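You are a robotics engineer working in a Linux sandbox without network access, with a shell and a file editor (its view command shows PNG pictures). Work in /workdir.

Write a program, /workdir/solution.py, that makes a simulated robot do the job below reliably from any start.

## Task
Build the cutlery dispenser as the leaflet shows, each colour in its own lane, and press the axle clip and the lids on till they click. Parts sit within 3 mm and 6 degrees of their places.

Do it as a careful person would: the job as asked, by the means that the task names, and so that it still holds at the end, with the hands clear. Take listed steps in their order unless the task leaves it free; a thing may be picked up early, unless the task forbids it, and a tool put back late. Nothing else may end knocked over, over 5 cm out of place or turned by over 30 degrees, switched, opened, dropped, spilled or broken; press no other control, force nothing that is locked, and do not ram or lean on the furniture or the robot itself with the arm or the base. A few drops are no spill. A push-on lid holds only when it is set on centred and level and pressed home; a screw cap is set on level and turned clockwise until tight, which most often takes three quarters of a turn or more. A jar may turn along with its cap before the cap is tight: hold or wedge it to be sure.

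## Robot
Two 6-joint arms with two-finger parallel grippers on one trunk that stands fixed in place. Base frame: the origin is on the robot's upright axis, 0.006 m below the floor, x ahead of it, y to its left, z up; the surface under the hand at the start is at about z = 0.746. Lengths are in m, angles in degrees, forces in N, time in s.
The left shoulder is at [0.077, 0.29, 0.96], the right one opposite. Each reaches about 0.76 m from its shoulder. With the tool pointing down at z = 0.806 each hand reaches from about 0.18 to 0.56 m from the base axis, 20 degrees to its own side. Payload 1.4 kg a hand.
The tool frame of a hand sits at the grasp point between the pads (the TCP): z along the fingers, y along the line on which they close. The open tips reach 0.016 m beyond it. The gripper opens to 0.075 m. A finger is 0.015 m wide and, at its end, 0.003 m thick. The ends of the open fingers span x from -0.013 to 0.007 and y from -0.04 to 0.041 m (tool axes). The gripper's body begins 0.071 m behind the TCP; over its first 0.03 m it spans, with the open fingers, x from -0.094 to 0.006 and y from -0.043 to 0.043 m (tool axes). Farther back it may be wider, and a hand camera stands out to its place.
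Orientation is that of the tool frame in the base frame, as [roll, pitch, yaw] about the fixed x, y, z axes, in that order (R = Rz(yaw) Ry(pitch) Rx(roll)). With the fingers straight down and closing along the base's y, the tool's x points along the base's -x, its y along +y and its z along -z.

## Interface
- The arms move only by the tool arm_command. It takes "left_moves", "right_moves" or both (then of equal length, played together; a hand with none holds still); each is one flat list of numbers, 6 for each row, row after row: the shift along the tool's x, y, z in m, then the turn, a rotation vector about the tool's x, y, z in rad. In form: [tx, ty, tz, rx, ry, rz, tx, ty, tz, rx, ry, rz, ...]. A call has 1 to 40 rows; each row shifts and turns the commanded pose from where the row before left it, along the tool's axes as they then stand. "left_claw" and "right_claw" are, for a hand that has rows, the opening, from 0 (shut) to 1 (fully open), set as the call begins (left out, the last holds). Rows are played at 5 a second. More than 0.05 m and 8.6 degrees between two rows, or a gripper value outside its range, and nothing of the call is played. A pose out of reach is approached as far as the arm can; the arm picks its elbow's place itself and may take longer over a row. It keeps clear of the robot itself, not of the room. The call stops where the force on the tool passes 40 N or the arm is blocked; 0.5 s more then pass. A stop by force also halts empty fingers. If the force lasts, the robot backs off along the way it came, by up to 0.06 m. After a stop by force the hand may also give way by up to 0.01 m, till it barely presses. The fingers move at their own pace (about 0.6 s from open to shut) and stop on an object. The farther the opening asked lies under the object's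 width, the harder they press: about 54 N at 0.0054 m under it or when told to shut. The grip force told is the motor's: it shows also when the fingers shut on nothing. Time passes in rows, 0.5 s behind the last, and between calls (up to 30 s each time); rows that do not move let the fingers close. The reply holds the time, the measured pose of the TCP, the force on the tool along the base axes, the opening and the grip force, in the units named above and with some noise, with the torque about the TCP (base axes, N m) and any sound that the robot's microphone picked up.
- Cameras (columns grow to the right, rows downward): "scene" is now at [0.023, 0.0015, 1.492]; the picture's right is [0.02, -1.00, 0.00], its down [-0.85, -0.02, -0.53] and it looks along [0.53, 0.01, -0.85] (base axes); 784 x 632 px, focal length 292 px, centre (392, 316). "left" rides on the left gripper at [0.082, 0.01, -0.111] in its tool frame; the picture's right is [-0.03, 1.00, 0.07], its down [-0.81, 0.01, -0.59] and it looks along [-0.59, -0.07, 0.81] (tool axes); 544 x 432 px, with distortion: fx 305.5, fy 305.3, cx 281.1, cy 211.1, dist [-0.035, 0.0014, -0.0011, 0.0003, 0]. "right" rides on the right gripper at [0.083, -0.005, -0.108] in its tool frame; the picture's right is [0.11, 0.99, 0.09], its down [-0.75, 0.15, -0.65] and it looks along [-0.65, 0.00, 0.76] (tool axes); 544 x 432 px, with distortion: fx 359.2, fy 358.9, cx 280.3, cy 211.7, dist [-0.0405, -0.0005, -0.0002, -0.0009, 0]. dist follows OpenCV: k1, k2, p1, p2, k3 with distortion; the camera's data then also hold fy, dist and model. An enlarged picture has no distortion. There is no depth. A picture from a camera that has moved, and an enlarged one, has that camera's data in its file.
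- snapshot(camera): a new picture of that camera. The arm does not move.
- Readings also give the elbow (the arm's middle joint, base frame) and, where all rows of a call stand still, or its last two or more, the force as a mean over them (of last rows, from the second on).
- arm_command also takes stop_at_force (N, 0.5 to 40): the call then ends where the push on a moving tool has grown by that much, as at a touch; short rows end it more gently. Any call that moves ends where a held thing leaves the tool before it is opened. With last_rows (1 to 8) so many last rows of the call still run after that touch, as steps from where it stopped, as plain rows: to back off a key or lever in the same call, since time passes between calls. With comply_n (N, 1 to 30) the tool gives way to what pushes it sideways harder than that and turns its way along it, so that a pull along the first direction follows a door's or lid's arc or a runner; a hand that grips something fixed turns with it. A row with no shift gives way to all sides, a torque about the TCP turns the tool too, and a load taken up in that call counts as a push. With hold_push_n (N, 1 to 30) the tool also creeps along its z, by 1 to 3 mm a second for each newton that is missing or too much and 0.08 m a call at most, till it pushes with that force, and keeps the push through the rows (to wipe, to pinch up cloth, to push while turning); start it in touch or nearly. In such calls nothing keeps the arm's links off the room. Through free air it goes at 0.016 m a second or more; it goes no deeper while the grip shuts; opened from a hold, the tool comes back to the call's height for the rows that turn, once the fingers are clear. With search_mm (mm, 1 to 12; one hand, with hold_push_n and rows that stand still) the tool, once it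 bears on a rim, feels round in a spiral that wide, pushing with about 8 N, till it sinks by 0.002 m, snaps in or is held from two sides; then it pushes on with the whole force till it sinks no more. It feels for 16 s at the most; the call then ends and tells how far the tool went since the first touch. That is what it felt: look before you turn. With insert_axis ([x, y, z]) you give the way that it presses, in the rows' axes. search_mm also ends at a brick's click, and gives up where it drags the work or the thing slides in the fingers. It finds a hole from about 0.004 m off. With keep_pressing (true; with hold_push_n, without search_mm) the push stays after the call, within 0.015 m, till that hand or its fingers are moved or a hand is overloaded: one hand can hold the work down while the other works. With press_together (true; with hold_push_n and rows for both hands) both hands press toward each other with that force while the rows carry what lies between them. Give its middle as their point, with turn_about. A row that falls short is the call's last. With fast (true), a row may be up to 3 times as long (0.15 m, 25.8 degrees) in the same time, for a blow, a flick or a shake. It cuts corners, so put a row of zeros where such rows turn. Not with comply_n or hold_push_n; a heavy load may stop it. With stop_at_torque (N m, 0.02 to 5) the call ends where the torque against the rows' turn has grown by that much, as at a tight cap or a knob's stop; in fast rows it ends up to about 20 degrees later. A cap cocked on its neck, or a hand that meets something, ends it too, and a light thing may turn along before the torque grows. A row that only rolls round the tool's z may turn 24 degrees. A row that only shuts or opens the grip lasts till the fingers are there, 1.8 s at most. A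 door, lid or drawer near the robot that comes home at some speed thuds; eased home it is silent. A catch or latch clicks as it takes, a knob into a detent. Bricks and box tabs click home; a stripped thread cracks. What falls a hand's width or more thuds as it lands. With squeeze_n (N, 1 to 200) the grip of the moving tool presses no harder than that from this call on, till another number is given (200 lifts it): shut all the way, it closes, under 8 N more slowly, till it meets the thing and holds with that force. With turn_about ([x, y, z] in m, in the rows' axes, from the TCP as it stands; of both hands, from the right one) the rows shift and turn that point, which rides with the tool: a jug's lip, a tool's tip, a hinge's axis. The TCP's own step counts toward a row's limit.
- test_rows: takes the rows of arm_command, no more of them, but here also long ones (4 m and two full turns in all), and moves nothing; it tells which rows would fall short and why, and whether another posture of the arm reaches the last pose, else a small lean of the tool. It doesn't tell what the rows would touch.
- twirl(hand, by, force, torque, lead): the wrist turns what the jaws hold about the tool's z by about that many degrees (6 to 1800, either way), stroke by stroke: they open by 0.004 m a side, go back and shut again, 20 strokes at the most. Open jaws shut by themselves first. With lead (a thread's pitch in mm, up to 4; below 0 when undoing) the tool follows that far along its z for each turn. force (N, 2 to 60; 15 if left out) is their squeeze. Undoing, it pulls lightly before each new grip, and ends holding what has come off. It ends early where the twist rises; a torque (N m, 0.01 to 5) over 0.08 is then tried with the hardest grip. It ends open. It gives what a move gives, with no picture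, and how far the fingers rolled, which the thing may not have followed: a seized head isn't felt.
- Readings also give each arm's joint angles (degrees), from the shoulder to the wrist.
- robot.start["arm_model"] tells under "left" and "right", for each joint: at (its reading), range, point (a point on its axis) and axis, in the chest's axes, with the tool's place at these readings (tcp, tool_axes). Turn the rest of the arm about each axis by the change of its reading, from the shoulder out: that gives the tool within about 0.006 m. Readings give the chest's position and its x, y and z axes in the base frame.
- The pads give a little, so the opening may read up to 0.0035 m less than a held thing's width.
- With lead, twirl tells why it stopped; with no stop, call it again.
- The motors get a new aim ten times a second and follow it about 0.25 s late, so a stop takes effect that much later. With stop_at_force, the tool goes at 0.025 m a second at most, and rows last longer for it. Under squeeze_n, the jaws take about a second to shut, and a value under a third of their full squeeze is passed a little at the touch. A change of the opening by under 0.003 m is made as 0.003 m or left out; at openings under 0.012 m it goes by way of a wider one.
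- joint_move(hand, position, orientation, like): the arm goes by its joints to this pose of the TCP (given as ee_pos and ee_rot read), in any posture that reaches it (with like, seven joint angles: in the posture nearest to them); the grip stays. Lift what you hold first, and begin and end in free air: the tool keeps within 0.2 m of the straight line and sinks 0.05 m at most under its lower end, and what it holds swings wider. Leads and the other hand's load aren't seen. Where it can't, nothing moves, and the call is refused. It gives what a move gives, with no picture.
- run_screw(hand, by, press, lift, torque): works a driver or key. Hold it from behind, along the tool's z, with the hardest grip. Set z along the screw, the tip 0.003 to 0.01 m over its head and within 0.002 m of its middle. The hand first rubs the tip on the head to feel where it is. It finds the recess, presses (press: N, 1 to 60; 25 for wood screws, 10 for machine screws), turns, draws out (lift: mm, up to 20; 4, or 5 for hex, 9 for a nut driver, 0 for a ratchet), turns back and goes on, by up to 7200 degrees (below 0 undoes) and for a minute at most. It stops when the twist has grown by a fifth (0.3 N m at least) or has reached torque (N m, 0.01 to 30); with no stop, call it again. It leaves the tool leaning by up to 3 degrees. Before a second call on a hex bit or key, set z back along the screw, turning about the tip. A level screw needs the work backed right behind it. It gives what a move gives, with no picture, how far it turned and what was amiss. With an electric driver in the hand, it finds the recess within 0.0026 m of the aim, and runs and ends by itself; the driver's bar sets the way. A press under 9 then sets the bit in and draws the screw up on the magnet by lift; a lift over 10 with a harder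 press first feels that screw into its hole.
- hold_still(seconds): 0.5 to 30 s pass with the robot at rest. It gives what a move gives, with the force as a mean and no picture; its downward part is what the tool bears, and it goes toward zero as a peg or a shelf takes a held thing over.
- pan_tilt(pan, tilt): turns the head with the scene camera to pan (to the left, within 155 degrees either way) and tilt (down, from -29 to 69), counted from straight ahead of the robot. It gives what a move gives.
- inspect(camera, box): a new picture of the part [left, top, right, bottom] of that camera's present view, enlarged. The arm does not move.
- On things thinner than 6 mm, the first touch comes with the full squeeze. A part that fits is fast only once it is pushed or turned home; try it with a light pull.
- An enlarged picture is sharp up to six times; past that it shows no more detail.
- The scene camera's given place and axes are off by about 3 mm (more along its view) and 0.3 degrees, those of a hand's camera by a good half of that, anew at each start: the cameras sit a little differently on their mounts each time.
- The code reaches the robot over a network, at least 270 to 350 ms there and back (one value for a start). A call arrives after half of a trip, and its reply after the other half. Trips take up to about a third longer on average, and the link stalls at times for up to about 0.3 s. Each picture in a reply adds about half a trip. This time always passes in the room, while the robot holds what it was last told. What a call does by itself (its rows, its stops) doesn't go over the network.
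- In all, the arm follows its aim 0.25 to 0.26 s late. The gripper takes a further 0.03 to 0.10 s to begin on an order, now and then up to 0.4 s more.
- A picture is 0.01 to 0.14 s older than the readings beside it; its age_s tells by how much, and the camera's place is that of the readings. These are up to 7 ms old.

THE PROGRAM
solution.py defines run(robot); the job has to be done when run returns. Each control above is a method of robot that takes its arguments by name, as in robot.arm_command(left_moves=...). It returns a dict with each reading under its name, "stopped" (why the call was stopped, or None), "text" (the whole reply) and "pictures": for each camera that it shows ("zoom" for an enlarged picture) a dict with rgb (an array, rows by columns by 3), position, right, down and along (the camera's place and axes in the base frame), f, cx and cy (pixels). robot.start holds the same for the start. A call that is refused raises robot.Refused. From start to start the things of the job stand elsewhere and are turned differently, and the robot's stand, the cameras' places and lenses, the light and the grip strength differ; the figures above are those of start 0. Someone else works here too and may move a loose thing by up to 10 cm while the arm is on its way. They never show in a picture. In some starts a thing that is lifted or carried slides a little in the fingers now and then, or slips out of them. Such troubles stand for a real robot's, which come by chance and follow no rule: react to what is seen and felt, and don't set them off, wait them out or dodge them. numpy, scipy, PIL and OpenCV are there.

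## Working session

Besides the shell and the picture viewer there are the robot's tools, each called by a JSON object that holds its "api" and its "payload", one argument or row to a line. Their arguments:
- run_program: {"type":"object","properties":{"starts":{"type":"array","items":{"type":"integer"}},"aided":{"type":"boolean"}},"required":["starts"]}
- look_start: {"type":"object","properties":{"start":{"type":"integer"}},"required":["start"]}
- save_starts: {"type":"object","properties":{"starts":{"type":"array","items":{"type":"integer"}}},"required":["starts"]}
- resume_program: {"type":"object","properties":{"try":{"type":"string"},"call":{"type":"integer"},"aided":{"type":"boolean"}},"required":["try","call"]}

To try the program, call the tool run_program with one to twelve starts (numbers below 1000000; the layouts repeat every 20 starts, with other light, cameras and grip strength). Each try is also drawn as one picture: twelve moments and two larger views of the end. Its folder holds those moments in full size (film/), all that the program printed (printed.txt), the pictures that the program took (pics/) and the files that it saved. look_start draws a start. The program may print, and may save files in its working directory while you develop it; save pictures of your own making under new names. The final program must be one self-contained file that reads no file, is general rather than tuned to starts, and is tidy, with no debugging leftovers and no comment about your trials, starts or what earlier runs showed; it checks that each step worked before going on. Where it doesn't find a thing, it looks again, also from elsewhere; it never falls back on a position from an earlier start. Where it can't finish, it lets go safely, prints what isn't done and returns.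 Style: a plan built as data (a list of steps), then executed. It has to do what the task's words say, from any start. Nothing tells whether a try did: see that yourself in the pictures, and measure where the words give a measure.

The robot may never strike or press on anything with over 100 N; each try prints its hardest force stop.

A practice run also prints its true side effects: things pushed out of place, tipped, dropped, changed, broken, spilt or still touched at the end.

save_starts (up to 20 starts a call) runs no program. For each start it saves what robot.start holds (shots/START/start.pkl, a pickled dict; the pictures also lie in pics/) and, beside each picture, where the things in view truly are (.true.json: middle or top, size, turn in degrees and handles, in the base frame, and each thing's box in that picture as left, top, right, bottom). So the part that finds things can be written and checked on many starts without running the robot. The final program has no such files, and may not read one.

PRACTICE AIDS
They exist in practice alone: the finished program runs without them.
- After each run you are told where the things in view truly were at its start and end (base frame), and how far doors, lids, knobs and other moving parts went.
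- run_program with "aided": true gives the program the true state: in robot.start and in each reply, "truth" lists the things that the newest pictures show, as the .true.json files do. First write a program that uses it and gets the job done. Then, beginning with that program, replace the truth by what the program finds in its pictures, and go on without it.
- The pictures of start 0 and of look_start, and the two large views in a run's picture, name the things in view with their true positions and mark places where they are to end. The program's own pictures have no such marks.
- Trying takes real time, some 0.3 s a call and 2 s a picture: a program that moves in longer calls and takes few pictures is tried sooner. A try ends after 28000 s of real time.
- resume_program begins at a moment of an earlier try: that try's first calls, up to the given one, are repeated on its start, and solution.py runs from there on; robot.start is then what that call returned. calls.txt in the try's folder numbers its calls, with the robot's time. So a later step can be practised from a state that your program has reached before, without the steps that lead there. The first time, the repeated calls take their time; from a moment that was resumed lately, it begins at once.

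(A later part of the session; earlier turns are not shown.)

```bash
cd /workdir && cat src/d_world.py src/e_arm.py
```

```text
# ---------------------------------------------------------------- what is known of the scene

def spreads(millimetres, degrees):
    return np.r_[np.broadcast_to(millimetres, 3) * MM, np.broadcast_to(degrees, 3) * DEG]


class Filter:
    """Named values, each a vector or a frame, with one covariance over all of them."""

    def __init__(self):
        self.value, self.slot = {}, {}
        self.covariance = np.zeros((0, 0))

    def reset(self, key, value, sigmas):
        if key not in self.slot:
            self.slot[key] = len(self.covariance) + np.arange(len(sigmas))
            self.covariance = np.pad(self.covariance, (0, len(sigmas)))
        self.value[key] = value
        self.covariance[self.slot[key]] = self.covariance[:, self.slot[key]] = 0
        self.loosen(key, sigmas)

    def loosen(self, key, sigmas):
        """Adds doubt: one standard deviation for each entry, or a matrix of such columns."""
        root = np.diag(sigmas) if np.ndim(sigmas) == 1 else sigmas
        self.covariance[np.ix_(self.slot[key], self.slot[key])] += root @ root.T

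    def redefine(self, key, value, jacobian):
        """Makes a value a function of the present ones."""
        self.value[key] = value
        self.covariance[self.slot[key]] = jacobian @ self.covariance
        self.covariance[:, self.slot[key]] = self.covariance @ jacobian.T

    def picker(self, key):
        rows = np.zeros((len(self.slot[key]), len(self.covariance)))
        rows[np.arange(len(rows)), self.slot[key]] = 1
        return rows

    def stepped(self, values, step):
        return {key: nudged(value, step[self.slot[key]]) if value.ndim == 2 else value + step[self.slot[key]]
                for key, value in values.items()}

    def observe(self, jacobian, surprise, sigmas):
        shared = jacobian @ self.covariance
        gain = np.linalg.solve(shared @ jacobian.T + np.diag(np.square(sigmas)), shared).T
        self.value = self.stepped(self.value, gain @ surprise)
        self.covariance = self.covariance - gain @ shared


class World(Filter):
    """The frames of hands, cameras and parts. A part's frame is kept relative to what carries it."""

    DRIFT = np.array([0.13, 0.13, 0.18, 0.2, 0.16, 0.14]) * DEG
    BACKLASH = np.array([0.15, 0, 0, 0, 0.06, 0.05]) * DEG
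    SAG = np.array([0, 0.5, 0.5, 2, 4, 0]) * DEG
    GOOD_MATCH = 0.5

    def __init__(self, start):
        super().__init__()
        self.rng = np.random.default_rng(0)
        self.parent = {"table": None, "scene camera": None}
        self.chain, self.angles, self.opening, self.mount, self.backlash = {}, {}, {}, {}, {}
        self.rests = {}
        self.reset("scale", np.ones(1), [0.05])
        self.reset("table", shift(z=0.742), spreads((0, 0, 8), (0.15, 0.15, 0)))
        for side in SIDES:
            self._add_arm(side, start)

    def _add_arm(self, side, start):
        chain = self.chain[side] = Chain(start["arm_model"][side], start["chest position"])
        self.angles[side] = np.radians(start[f"{side}_joint angles"])[JOINTS]
        self.backlash[side] = np.zeros(6)
        self.reset((side, "offsets"), np.zeros(6), np.array([0.6, 0.6, 0.6, 3.5, 1.8, 3]) * DEG)
        self.reset((side, "drift"), np.zeros(6), self.DRIFT)
        self.reset((side, "sag"), self.SAG, self.SAG)
        self.reset((side, "base"), shift(*chain.points[0]), np.zeros(6))
        # The readings are about right at the fingertips, however far the wrist's angles are off.
        at_tips = np.linalg.solve(twists(shift(*chain.home_tool[:3, 3])), chain.screws(chain.HOME))
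        at_tips[3:] = at_tips[:, :3] = 0
        self.redefine((side, "base"), self.value[side, "base"], -at_tips @ self.picker((side, "offsets")))
        self.loosen((side, "base"), spreads((4, 6, 3), (0.25, 0.3, 0)))
        self.read_arm(side, start)
        self.mount[side] = inverse(chain.tool(self.angles[side])) @ camera_frame(start["pictures"][side])
        self.parent[f"{side} camera"] = side
        self.reset(f"{side} camera", self.mount[side], spreads((1.7, 1.7, 3), 0.2))

    # ---- readings

    def read_arm(self, side, reply):
        rotation = Rotation.from_euler("xyz", reply[f"{side}_ee_rot"], degrees=True).as_matrix()
        self.opening[side] = reply[f"{side}_gripper_width"]
        self._read_tool(side, pose(rotation, reply[f"{side}_ee_pos"]), np.radians(reply[f"{side}_joint angles"])[JOINTS])

    def read_view(self, view):
        if view.camera in SIDES:
            self._read_tool(view.camera, view.given @ inverse(self.mount[view.camera]), self.angles[view.camera])
        elif "scene camera" not in self.value:
            self.reset("scene camera", view.given, spreads((3, 3, 5), 0.3))

    def _read_tool(self, side, frame, angles):
        chain, key = self.chain[side], (side, "drift")
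        tool = chain.tool(angles)
        weights = 1 / spreads(0.1, 0.05)
        rates = np.linalg.solve(twists(tool), chain.screws(angles)) * weights[:, None]
        angles = angles + np.linalg.solve(rates.T @ rates + np.eye(6) / (0.3 * DEG) ** 2,
                                          rates.T @ (weights * step_between(tool, frame)))
        travel, self.angles[side] = angles - self.angles[side], angles
        self.backlash[side] = np.clip(self.backlash[side] - 0.7 * travel, -self.BACKLASH, self.BACKLASH)
        moved = np.maximum(np.abs(travel) - 0.08 * DEG, 0)
        memory = np.exp(-moved.sum() / (60 * DEG) - np.minimum(moved, self.BACKLASH) / (1.5 * DEG))
        self.redefine(key, memory * self.value[key], memory[:, None] * self.picker(key))
        self.loosen(key, self.DRIFT * np.sqrt(1 - memory ** 2))

    # ---- frames

    @property
    def scale(self):
        return self.value["scale"][0]

    @property
    def parts(self):
        return [name for name in self.parent if isinstance(name, Part)]

    def sized(self, frame):
        """A frame whose position is in the kit's nominal millimetres, in metres."""
        return pose(frame[:3, :3], frame[:3, 3] * self.scale * MM)

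    def levers(self, side, angles):
        """The lever on which the hand's weight works at each joint."""
        chain = self.chain[side]
        screws = chain.screws(angles)
        return -(screws[:3].T + np.cross(screws[3:].T, carry(chain.tool(angles), [-0.04, 0, -0.09])))[:, 2]

    def joint_errors(self, side, angles):
        return (self.value[side, "offsets"] + self.value[side, "drift"] + self.backlash[side]
                + self.value[side, "sag"] * self.levers(side, angles))

    def footing(self, side):
        return self.value[side, "base"] @ shift(*-self.chain[side].points[0])

    def posture(self, side, tools):
        """The readings at which the tool truly is at a frame, or at each of some frames close together."""
        true = self.chain[side].solve(inverse(self.footing(side)) @ tools)
        return true - self.joint_errors(side, np.nan_to_num(true.reshape(-1, 6)[-1]) - self.value[side, "offsets"])

    def links(self, side, angles):
        errors = self.joint_errors(side, np.reshape(angles, (-1, 6))[-1])
        return self.footing(side) @ self.chain[side].links(angles + errors)

    def tool_at(self, side, angles):
        return self.links(side, angles)[..., -1, :, :] @ self.chain[side].home_tool

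    def frame(self, name):
        if name in SIDES:
            return self.tool_at(name, self.angles[name])
        if isinstance(name, tuple):
            side, sign = name
            return self.frame(side) @ shift(y=sign * self.opening[side] / 2)
        return np.eye(4) if name is None else self.frame(self.parent[name]) @ self.value[name]

    def jacobian(self, name):
        """How a frame moves in the base frame with each of the filter's entries."""
        if name is None:
            return np.zeros((6, len(self.covariance)))
        if isinstance(name, tuple):
            return self.jacobian(name[0])
        if name not in SIDES:
            return self.jacobian(self.parent[name]) + twists(self.frame(name)) @ self.picker(name)
        angles = self.angles[name]
        by_joint = twists(self.footing(name)) @ self.chain[name].screws(angles + self.joint_errors(name, angles))
        joints = (self.picker((name, "offsets")) + self.picker((name, "drift"))
                  + self.levers(name, angles)[:, None] * self.picker((name, "sag")))
        return by_joint @ joints + twists(self.value[name, "base"]) @ self.picker((name, "base"))

    def doubt(self, name, relative_to, point=(0, 0, 0)):
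        """The standard deviations of a point's place and of the turn, along the other frame's axes."""
        axes = pose(self.frame(relative_to)[:3, :3], carry(self.frame(name), point))
        rates = np.linalg.solve(twists(axes), self.jacobian(name) - self.jacobian(relative_to))
        return np.sqrt(np.abs(np.diag(rates @ self.covariance @ rates.T)))

    def place(self, part, frame, sigmas):
        self.parent[part] = "table"
        self.reset(part, inverse(self.frame("table")) @ frame, np.zeros(6))
        self.unsettle(part, sigmas)

    def unsettle(self, part, sigmas, axes=None):
        """Adds doubt along and about some axes; if none are given, upright ones through the part's middle."""
        frame = self.frame(part)
        axes = shift(*carry(frame, part.shape.middle * self.scale)) if axes is None else axes
        self.loosen(part, np.linalg.solve(twists(frame), twists(axes)) * sigmas)

    def attach(self, part, carrier):
        frame = self.frame(part)
        self.redefine(part, inverse(self.frame(carrier)) @ frame,
                      np.linalg.solve(twists(frame), self.jacobian(part) - self.jacobian(carrier)))
        self.parent[part] = carrier

    def relabel(self, part, likeness):
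        """Gives the part another of the frames in which it looks the same."""
        self.redefine(part, self.value[part] @ likeness, twists(inverse(likeness)) @ self.picker(part))

    def forget(self, part):
        self.parent.pop(part, None)

    def held(self, side):
        return next((part for part in self.parts if self.parent[part] == side), None)

    # ---- solids

    def enlarged(self, frames):
        return frames * [self.scale, self.scale, self.scale, 1]

    def hand_solids(self, side, tool, opening):
        solids = {(side, sign): (shape, tool @ shift(y=sign * opening / 2)) for sign, shape in FINGERS.items()}
        return {**solids, (side, "palm"): (PALM, tool), f"{side} camera": (CAMERA_CASE, tool @ self.mount[side])}

    def arm_solids(self, side, angles=None, opening=None):
        """The arm's shapes by name, each with its frame in one posture or its frames in many."""
        chain = self.chain[side]
        links = self.links(side, self.angles[side] if angles is None else angles)
        solids = self.hand_solids(side, links[..., -1, :, :] @ chain.home_tool,
                                  self.opening[side] if opening is None else opening)
        for joint, shape in LIMBS.items():
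            solids[side, "limb", joint] = shape, links[..., joint, :, :] @ shift(*chain.points[joint])
        return solids

    def solids(self):
        parts = {part: (part.shape, self.enlarged(self.frame(part))) for part in self.parts}
        return {**parts, **self.arm_solids("left"), **self.arm_solids("right")}

    def overlaps(self, part):
        inside = carry(self.frame(part), (part.shape.probes + part.shape.middle) / 2 * self.scale)
        return any(known.shape.distance(carry(inverse(self.frame(known)), inside) / self.scale).min() < -4 * MM
                   for known in self.parts if known not in (part, TRAY))

    # ---- pictures

    def outline(self, view, name, solids):
        camera = f"{view.camera} camera"
        eye = self.frame(camera)

        def hidden(points):
            covered = np.zeros(len(points), bool)
            for key, (shape, frame) in solids.items():
                if key not in (name, camera) and key != (view.camera, "palm") and len(points):
                    margin = -0.4 if isinstance(key, Part) else 1.0 if shape in FINGERS.values() else 4.0
                    back = np.linalg.inv(frame)
                    covered |= shape.hides(carry(back, eye[:3, 3]), carry(back, points), margin * MM)
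            if view.camera in SIDES:
                back = inverse(solids[view.camera, "palm"][1])
                covered |= RAIL.hides(carry(back, eye[:3, 3]), carry(back, points), 0)
            return covered

        if isinstance(name, Part):
            return Outline(view, eye, name.shape, self.frame(name), self.scale, name.colour, hidden)
        return Outline(view, eye, FINGERS[name[1]], self.frame(name), 1.0, "plain", hidden)

    def _sightings(self, view, names):
        """For each thing that shows: its outline, and how it moves and grows before the camera."""
        solids, by_eye = self.solids(), self.jacobian(f"{view.camera} camera")
        outlines = {name: self.outline(view, name, solids) for name in names}
        return {name: (outline, np.vstack([self.jacobian(name) - by_eye, self.picker("scale") * isinstance(name, Part)]))
                for name, outline in outlines.items() if len(outline) >= 12}

    def fit(self, view, names, keep=True):
        """Lays these things' models on a picture. Returns, for each that shows, how well it matches."""
        before, size = self.value, len(self.covariance)
        seen = self._sightings(view, names)
        if not seen:
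            return {}
        variances, axes = np.linalg.eigh(self.covariance)
        root = axes * np.sqrt(np.abs(variances))
        step = root @ search([outline for outline, _ in seen.values()],
                             [outline.motion @ (rates @ root) for outline, rates in seen.values()], self.rng)
        scores = {}
        for widths in ((4, 3), (2.5, 1.5), (1, 0.5)):
            self.value, centre = self.stepped(before, step), step
            seen = self._sightings(view, names)
            for outline, _ in seen.values():
                outline.find_edges(int(4 + 2 * widths[0]))
            for width in widths:
                information, pull, scores = np.zeros((size, size)), np.zeros(size), {}
                for name, (outline, rates) in seen.items():
                    weight, drag, scores[name] = outline.evidence(rates @ (step - centre), width)
                    if scores[name] > 0.35:
                        information += rates.T @ weight @ rates
                        pull += rates.T @ drag
                narrowed = np.linalg.solve(np.eye(size) + self.covariance @ information, self.covariance)
                step = narrowed @ (pull + information @ centre)
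        self.value = before
        if keep and scores and max(scores.values()) > self.GOOD_MATCH:
            self.value, self.covariance = self.stepped(before, step), (narrowed + narrowed.T) / 2
        return scores

    def share_in_view(self, view, part):
        to_camera = inverse(self.frame(f"{view.camera} camera")) @ self.frame(part)
        return view.shows(view.project(carry(to_camera, part.shape.probes * self.scale))).mean()

    def unclaimed_tint(self, view, part):
        """The part's colour in the picture, less what other known parts account for."""
        tint = view.tint(part.colour).copy()
        if part == TRAY:
            tint *= view.hsv[2] > 0.6 * np.percentile(view.hsv[2], 90)
        to_camera = inverse(self.frame(f"{view.camera} camera"))
        for known in self.parts:
            if known != part and known.colour == part.colour and known != STAND:
                corners = view.project(carry(to_camera @ self.frame(known), known.shape.corners * self.scale))
                hull = cv2.convexHull(np.rint(corners).astype(np.int32))
                cv2.polylines(cv2.fillConvexPoly(tint, hull, 0), [hull], True, 0, 3)
        return tint

    def spot(self, view, part, lying, turned):
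        """Seeks a part all over the table. Returns the likely frames, each with how well it matches."""
        finds, eye = [], self.frame(f"{view.camera} camera")
        for frame in scan(view, eye, part, lying, self.scale, turned, self.unclaimed_tint(view, part), self.rng):
            self.place(part, frame, FOUND)
            if not self.overlaps(part) and carry(frame, part.shape.middle)[0] < WORK_AREA[:, 0].max() - 0.07:
                finds.append((self.fit(view, [part], keep=False).get(part, 0) * self.share_in_view(view, part), frame))
        self.forget(part)
        return finds


FOUND = spreads((3, 3, 0.8), (0.4, 0.4, 3))


# ---------------------------------------------------------------- moving an arm

class Setback(Exception):
    """Something went wrong that another try may put right."""


class Arm:
    """Moves one arm through postures, allowing for the give and the friction of its joints."""

    STIFFNESS = np.array([80.0, 80, 80, 10, 10, 10])
    FRICTION = np.array([0.3, 0.05, 0.4, 0.5, 0.58, 0.58]) * DEG
    FRICTION_BY_LEVER = np.array([0, 2.9, 1.0, 4.0, 0, 0]) * DEG
    JERKINESS = np.array([0.13, 0.1, 0.25, 0.08, 0.08, 0.08]) * DEG
    JOINT_SETS = np.array(list(itertools.product((0, 1), repeat=6)))
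    EMPTY = 0.0, np.zeros(3)
    NO_THRUST = np.zeros(3), np.zeros(3)

    def __init__(self, robot, world, side):
        self.robot, self.world, self.side = robot, world, side
        self.chain = world.chain[side]
        self.aim = self.angles.copy()
        self.extra_friction, self.bias = np.zeros(6), np.zeros(6)
        self.pressure = np.zeros(6)
        self.load = self.EMPTY
        self.clicks = 0

    @property
    def angles(self):
        return self.world.angles[self.side]

    @property
    def tool(self):
        return self.world.frame(self.side)

    @property
    def opening(self):
        return self.world.opening[self.side]

    def _read(self, reply):
        self.reply = reply
        self.clicks += "click" in reply["text"]
        for side in SIDES:
            self.world.read_arm(side, reply)

    def jump(self, frame):
        """Lets the robot find its own way to a frame of the readings."""
        turns = Rotation.from_matrix(frame[:3, :3]).as_euler("xyz", degrees=True)
        self._read(self.robot.joint_move(hand=self.side, position=frame[:3, 3].tolist(), orientation=turns.tolist()))
        self.aim = self.chain.solve(frame)

    def send(self, aims, opening=None, **options):
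        rows = []
        for aim in aims:
            distance, angle = gap(self.chain.tool(self.aim), self.chain.tool(aim))
            frames = self.chain.tool(np.linspace(self.aim, aim, 2 + int(max(distance / 0.045, angle / (7.5 * DEG)))))
            rows += [step_between(a, b) for a, b in zip(frames, frames[1:])]
            self.aim = aim
        if opening is not None:
            options[f"{self.side}_claw"] = float(np.clip(opening / FULL_OPENING, 0, 1))
        for first in range(0, len(rows), 40):
            moves = {f"{self.side}_moves": np.ravel(rows[first:first + 40]).tolist()}
            self._read(self.robot.arm_command(**moves, **options))
            if self.reply["stopped"] or "out of reach" in self.reply["text"]:
                self.aim, self.pressure = self.angles.copy(), np.zeros(6)
                raise Setback(f"the {self.side} arm was stopped: {self.reply['stopped'] or 'out of reach'}")

    def set_fingers(self, opening, squeeze=200):
        self.send([self.aim], opening, squeeze_n=squeeze)

    def give(self, angles, force, point):
        """How far the joints' aims must lead for the tool to exert a force at one of its points."""
        screws = self.chain.screws(angles)
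        return screws.T @ np.r_[force, np.cross(carry(self.chain.tool(angles), point), force)] / self.STIFFNESS

    def _lead(self, angles):
        weight, centre = self.load
        return self.bias + self.give(angles, weight * UP, centre)

    def follow(self, postures, opening=None, thrust=None):
        """Goes through postures, one a row.

        In touch with something, a thrust (a force and a point of the tool) is given.
        In free air there is none, and the arm learns from where its joints end up.
        """
        reached, sense = self.angles.copy(), np.zeros(6)
        far = np.abs(postures[-1] - reached).max() > 10 * DEG
        self.extra_friction *= 0.6 if far else 1
        band = self.FRICTION + self.FRICTION_BY_LEVER * np.abs(self.world.levers(self.side, postures[-1])) + self.extra_friction
        drag = np.clip(self.aim - self.angles - self._lead(self.angles) - self.pressure, -1.1 * band, 1.1 * band)
        pressures = np.linspace(self.pressure, self.give(reached, *(thrust or self.NO_THRUST)), len(postures) + 1)[1:]
        aims = []
        for posture, self.pressure in zip(postures, pressures):
            moving = np.abs(posture - reached) > 0.05 * DEG
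            sense = np.where(moving, np.sign(posture - reached), sense)
            drag = np.where(moving, sense * band, drag)
            reached = np.where(moving, posture, reached)
            aims.append(reached + self._lead(reached) + drag + self.pressure)
        self.send(np.clip(aims + aims[-1:] * 2, *self.chain.limits.T), opening)
        if thrust is None:
            short = np.clip(reached - self.angles, -DEG, DEG) * np.abs(sense)
            self.bias += (0.4 if far else 0.3) * short
            self.extra_friction += (0.15 if far else 0.3) * short * sense
            self.extra_friction = np.clip(self.extra_friction, -0.3 * DEG, 0.6 * DEG)

    def travel(self, postures, opening=None, pace=0.04):
        """Goes by the joints from posture to posture, easing in and out of each."""
        path = [self.angles]
        for posture in postures:
            distance, angle = gap(self.chain.tool(path[-1]), self.chain.tool(posture))
            shares = np.linspace(0, 1, 3 + int(1.3 * max(distance / pace, angle / (7 * DEG))))[1:, None]
            path += list(path[-1] + (posture - path[-1]) * (shares - 0.1 * np.sin(2 * math.pi * shares)))
        self.follow(path[1:], opening)

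    def line(self, target, pace):
        """The postures on the straight way to a frame."""
        start = self.tool
        distance, angle = gap(start, target)
        shares = np.linspace(0, 1, 2 + int(max(distance, 0.15 * angle) / pace))[1:]
        postures = self.world.posture(self.side, np.array([nudged(start, step_between(start, target) * share)
                                                           for share in shares]))
        if self.chain.slack(postures).min() < -2:
            raise Setback(f"the {self.side} arm does not reach")
        return postures

    def glide(self, target, pace=0.008, thrust=None):
        self.follow(self.line(target, pace), thrust=thrust)

    def correction(self, target, points, weights):
        """How far some points of the tool are off, and the joint step that best puts it right.

        A joint moves in jerks, so only those take part whose help is worth more than their jerk.
        """
        now, wanted = carry(self.tool, points), carry(target, points)
        screws = self.chain.screws(self.angles)
        rates = (screws[:3].T + np.cross(screws[3:].T, carry(self.chain.tool(self.angles), points)[:, None])) @ weights.T
        rates = np.vstack([np.vstack(rates.transpose(0, 2, 1)) / math.sqrt(len(points)), 0.015 * screws[3:]])
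        miss = ((wanted - now) @ weights.T).ravel() / math.sqrt(len(points))
        errors = np.r_[miss, 0.015 * turn_vector(target @ inverse(self.tool))]
        sizes = np.linalg.norm(rates, axis=0)
        used = rates * self.JOINT_SETS[:, None]
        steps = np.linalg.solve(used.transpose(0, 2, 1) @ used + np.diag((0.05 * sizes) ** 2),
                                (errors @ used)[..., None])[..., 0]
        left = (((errors - steps @ rates.T) ** 2).sum(1) + ((0.05 * sizes * steps) ** 2).sum(1)
                + self.JOINT_SETS @ (self.JERKINESS * sizes) ** 2)
        return np.linalg.norm(miss), steps[1 + left[1:].argmin()]

    def settle(self, target, points, weights, tolerance, tries=6):
        """Brings some points of the tool to where they are with the tool at the target."""
        miss, step = self.correction(target, points, weights)
        for _ in range(tries):
            if miss < tolerance:
                break
            if miss > 0.02:
                raise Setback(f"the {self.side} arm is not where it was sent")
            self.follow([self.angles + step / 2, self.angles + step])
            miss, step = self.correction(target, points, weights)
        return miss

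    def push(self, target, force, point, rows=3):
        """Holds the tool toward a frame and adds a force at one of its points."""
        self.follow(np.linspace(self.angles, self.line(target, 1.0)[-1], rows + 1)[1:], thrust=(force, point))
```

```bash
cd /workdir && cat src/f_planner.py
```

```text
# ---------------------------------------------------------------- grips and ways

@dataclass(frozen=True, eq=False)
class Grip:
    """Where the fingertips' lower corner lies on a part (kit millimetres) and how the hand stands."""
    corner: np.ndarray
    width: float
    cost: float
    play: float = 0.012

    def tool(self, world):
        return world.sized(self.corner) @ shift(-5.6 * MM, 0, -16 * MM)

    def opening(self, world):
        return min(self.width * world.scale * MM + self.play, FULL_OPENING)


@dataclass(frozen=True)
class Hold:
    cost: float
    side: str
    grip: Grip
    likeness: np.ndarray


@dataclass(frozen=True)
class Handling:
    grips: list
    likenesses: list     # the turns that leave the part as it is
    squeeze: float       # N
    weight: float        # N
    depth: float         # how far the part sinks into its seat, in kit millimetres
    tolerance: float     # how well it has to be lined up for that, in millimetres
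    leading: np.ndarray  # its points that have to be lined up
    dip: float = 0.0     # without a lead-in, one side goes first, by a roll of so many degrees, and finds its wall
    way_out: tuple = (0, 0, 1)


EITHER_WAY = [pose(), spin(z=180)]

HANDLING = {
    "tray": Handling([Grip(hand_at((-27.4, -5 * yaw / 90, 8), yaw, tilt), 2.5, abs(tilt - 15) / 30)
                      for yaw in (90, -90) for tilt in range(5, 50, 10)]
                     + [Grip(hand_at((-5, -93.6, 8), yaw, tilt), 2.5, 2) for yaw in (0, 180) for tilt in (30, 40)],
                     EITHER_WAY, 30, 0.4, 5, 1.2, level(28, 94, 0)),
    "lever": Handling([Grip(hand_at((-38 + tilt / 15, 0, -3), 0, tilt), 40, abs(tilt - 20) / 40) for tilt in range(5, 60, 5)],
                      [pose()], 200, 0.2, 21, 0.9, level(6, 20, -6), dip=3.5),
    "axle": Handling([Grip(hand_at((0, y, -7), 90, tilt), width, cost + abs(tilt - 40) / 20)
                      for y, width, cost in ((100, 6, 0), (-12, 17.4, 2)) for tilt in (30, 35, 40, 45)],
                     [spin(y=roll) for roll in range(0, 360, 10)], 200, 0.5, AXLE_LENGTH, 0.7,
                     np.array([[0, AXLE_LENGTH, 0]] * 9 + [[0, 0, 0]]), way_out=(0, -1, 0)),
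    "clip": Handling([Grip(hand_at((tilt / 10 - 3, 0, 26), 0, tilt), 5.8, tilt / 40) for tilt in range(0, 60, 5)]
                     + [Grip(hand_at((-7.5, 0, 25), 0, tilt), 5.8, 3) for tilt in (50, 55)],
                     EITHER_WAY, 200, 0.05, 13, 0.7, level(8, 1, 3)),
    "magazine": Handling([Grip(hand_at((x, 0, 84), 0, tilt), 43.8, abs(x) / 15 + tilt / 60)
                          for x in (0, -15, -30, -45, -60) for tilt in range(30, 90, 5)],
                         EITHER_WAY, 200, 1.5, 22, 1.0, level(86, 20, 0)),
    "lid": Handling([Grip(hand_at((x, 0, 3), 0, tilt), 49.6, abs(x) / 60 + tilt / 60)
                     for x in (-30, -50, -70) for tilt in range(20, 80, 5)],
                    EITHER_WAY, 35, 0.3, LID_SKIRT, 0.7, level(88, 22, 0)),
}

PRESSES = [Grip(hand_at((0, 0, LID_HEIGHT), yaw, tilt), 0, tilt / 8, 0)
           for yaw in range(-90, 90, 15) for tilt in range(10, 80, 5)]

BACKDROP = Shape([box((235, 300), (-700, 700), (0, 350))], spacing=40)


def raised(frame, height):
    return shift(z=height) @ frame


def drawn_back(tool, distance):
    """The tool's frame after it has moved back along the middle of its fingers."""
    return tool @ shift(*distance * unit([-0.2, 0, -1]))


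def resting(side):
    return hand_at((0.22, 0.52 if side == "left" else -0.52, 1.0))


class Planner:
    """Chooses grips and finds ways that keep the arms and their loads clear of everything."""

    ENOUGH = 0.025

    def __init__(self, world):
        self.world = world

    def obstacles(self, side, without=()):
        world = self.world
        solids = {part: (part.shape, world.enlarged(world.frame(part))) for part in world.parts if part != world.held(side)}
        solids["backdrop"] = BACKDROP, world.enlarged(world.frame(STAND))
        solids["pedestal"] = PEDESTAL, pose()
        solids.update(world.arm_solids(other(side)))
        solids.update({(kind, "rest"): (RESTS[kind], world.enlarged(frame)) for kind, frame in world.rests.items()})
        return [(shape, np.linalg.inv(frame)) for name, (shape, frame) in solids.items() if name not in without]

    def room(self, moving, obstacles):
        """The least clearance of shapes, each at several frames, from the obstacles and the boards."""
        boards = self.world.frame("table")[2, 3] + 8 * MM * self.world.scale
        least = self.ENOUGH
        for shape, frames in moving:
            least = min(least, (frames[:, 2, :3] @ shape.corners.T + frames[:, 2, 3:]).min() - boards)
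            for obstacle, back in obstacles:
                if least < -0.005:
                    return least
                if obstacle is not PEDESTAL or shape is not LIMBS[1]:
                    least = obstacle.clearance(shape, back @ frames, least).min()
        return least

    def strain(self, side, part, grip, frames, obstacles):
        """How awkward it is to hold a part at these frames; infinite where it can't be done."""
        world = self.world
        postures = world.posture(side, np.array(frames) @ grip.tool(world))
        slack = world.chain[side].slack(postures).min()
        if slack < 2:
            return math.inf
        solids = list(world.arm_solids(side, postures, grip.opening(world)).values())
        fingers = self.room(solids[:2], obstacles)
        own_load = [(part.shape, np.linalg.inv(world.enlarged(frames[0])))]
        body = min(self.room(solids[2:], obstacles), self.room([(shape, at[:1]) for shape, at in solids[2:4]], own_load))
        if fingers < 0 or body < 0.003:
            return math.inf
        stretch = max(0.0, 70 - postures[:, 2].min() / DEG)
        return max(0, 10 - slack) / 3 + (stretch / 20) ** 2 + max(0, 3 - fingers / MM) + max(0, 12 - body / MM) / 4

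    def holds(self, part, frames, grips=None, sides=SIDES):
        """The ways to hold a part at all of these frames, the easiest first."""
        handling, holds = HANDLING[part.kind], []
        for side in sides:
            obstacles = self.obstacles(side, [part, *self.world.arm_solids(other(side))])
            for likeness, grip in itertools.product(handling.likenesses, grips or handling.grips):
                strain = self.strain(side, part, grip, np.array(frames) @ likeness, obstacles)
                if strain < math.inf:
                    holds.append(Hold(strain + grip.cost / 2, side, grip, likeness))
        return sorted(holds, key=lambda hold: hold.cost)

    def go_together(self, giver, given, taken, opening):
        """Whether two hands have room to hold one part at these tool frames."""
        solids = self.world.hand_solids(giver, given, opening).values()
        return all(shape.clearance(theirs, (inverse(frame) @ their_frame)[None], self.ENOUGH)[0] > 0.002
                   for theirs, their_frame in self.world.hand_solids(other(giver), taken, opening).values()
                   for shape, frame in solids)

    def passing(self, giver, part, given, grip):
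        """The likeness of the part in which the other hand can take it over with a grip, if there is one."""
        world = self.world
        for likeness in HANDLING[part.kind].likenesses:
            tools = given.tool(world), likeness @ grip.tool(world)
            if self.go_together(giver, *tools, grip.opening(world)) and self.meeting(giver, part, *tools) is not None:
                return likeness
        return None

    def meeting(self, giver, part, given, taken):
        """The giving tool's frame at which the other hand can take a part over, if there is one."""
        world, taker = self.world, other(giver)
        inward = -1 if giver == "left" else 1
        tools = np.array([hand_at((x, -0.04 * inward, z), inward * yaw, tilt) for x in (0.32, 0.37) for z in (0.94, 0.99)
                          for yaw in range(0, 150, 10) for tilt in range(0, 100, 10)])
        parts = tools @ inverse(given)
        postures = {giver: [world.posture(giver, tools)],
                    taker: [world.posture(taker, drawn_back(parts @ taken, way)) for way in (0, 0.06)]}
        slack = np.min([world.chain[side].slack(angles) for side in SIDES for angles in postures[side]], axis=0)
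        obstacles = self.obstacles(giver, [part, *world.arm_solids(taker)])
        for index in np.argsort(50 * tools[:, 2, 3] - 20 * parts[:, 2, 2] - np.minimum(slack, 20))[:60]:
            moving = [(part.shape, world.enlarged(parts[index:index + 1]))]
            for side in SIDES:
                moving += world.arm_solids(side, np.array(postures[side])[:, index]).values()
            if slack[index] > 5 and self.room(moving, obstacles) > 0.02:
                return tools[index]
        return None

    def viewpoint(self, side, point, yaw, tilt, distance):
        """A free tool frame from which the hand's camera sees a point, about from that way and distance."""
        world, obstacles = self.world, self.obstacles(side)
        changes = itertools.product(range(-4, 5), range(-1, 6), range(-1, 4))
        for aside, flatter, farther in sorted(changes, key=np.linalg.norm):
            attitude = hand_at((0, 0, 0), yaw + 12 * aside, tilt + 10 * flatter)
            seen = carry(attitude @ world.mount[side], (distance + 0.05 * farther) * unit([0, -0.3, 1]))
            tool = shift(*(point - seen)) @ attitude
            posture = world.posture(side, tool)
            if world.chain[side].slack(posture) > 6 and self.room_along(side, posture[None], obstacles) >= self.ENOUGH:
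                return tool
        raise Setback(f"the {side} hand finds no place to look from")

    def room_along(self, side, postures, obstacles):
        world = self.world
        moving = list(world.arm_solids(side, postures).values())
        load = world.held(side)
        if load:
            moving.insert(0, (load.shape, world.enlarged(world.tool_at(side, postures) @ world.value[load])))
        return self.room(moving, obstacles)

    def route(self, side, target):
        """Postures that lead the tool to a frame."""
        world, obstacles = self.world, self.obstacles(side)
        chain, start, end = world.chain[side], world.angles[side], world.posture(side, target)
        if chain.slack(end) < -1:
            raise Setback(f"the {side} arm does not reach")
        ends = np.array([world.frame(side), target])
        at_ends = [self.room_along(side, posture[None], obstacles) for posture in (start, end)]

        def passable(vias, margin):
            stops = [start, *vias, end]
            postures = np.vstack([np.linspace(a, b, 3 + int(np.abs(b - a).max() / (2.5 * DEG)))
                                  for a, b in zip(stops, stops[1:])])
            away = np.linalg.norm(world.tool_at(side, postures)[:, None, :3, 3] - ends[:, :3, 3], axis=2)
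            needed = np.minimum((np.array(at_ends) - 0.002 + 0.3 * away).min(1), margin)
            needed = np.floor(needed / 0.002) * 0.002
            return all(self.room_along(side, postures[needed == need], obstacles) >= need for need in np.unique(needed)[::-1])

        def detours():
            yield ends[:0]
            for height in np.arange(0.015, 0.2, 0.025):
                for back in (0, 0.05, 0.12):
                    vias = shift(-back) @ ends
                    vias[:, 2, 3] = np.maximum(ends[:, 2, 3], ends[:, 2, 3].min() + height)
                    yield from (vias[:1], vias[1:], vias)
            for _ in range(150):
                yield np.array([shift(*world.rng.uniform((-0.2, -0.1, 0), (0.03, 0.1, 0.2))) @ end for end in ends])

        for margin in (0.018, 0.008):
            for frames in detours():
                vias = [world.posture(side, frame) for frame in frames]
                if all(chain.slack(via) > 1 for via in vias) and passable(vias, margin):
                    return [*vias, end]
        raise Setback(f"no clear way for the {side} arm")
```

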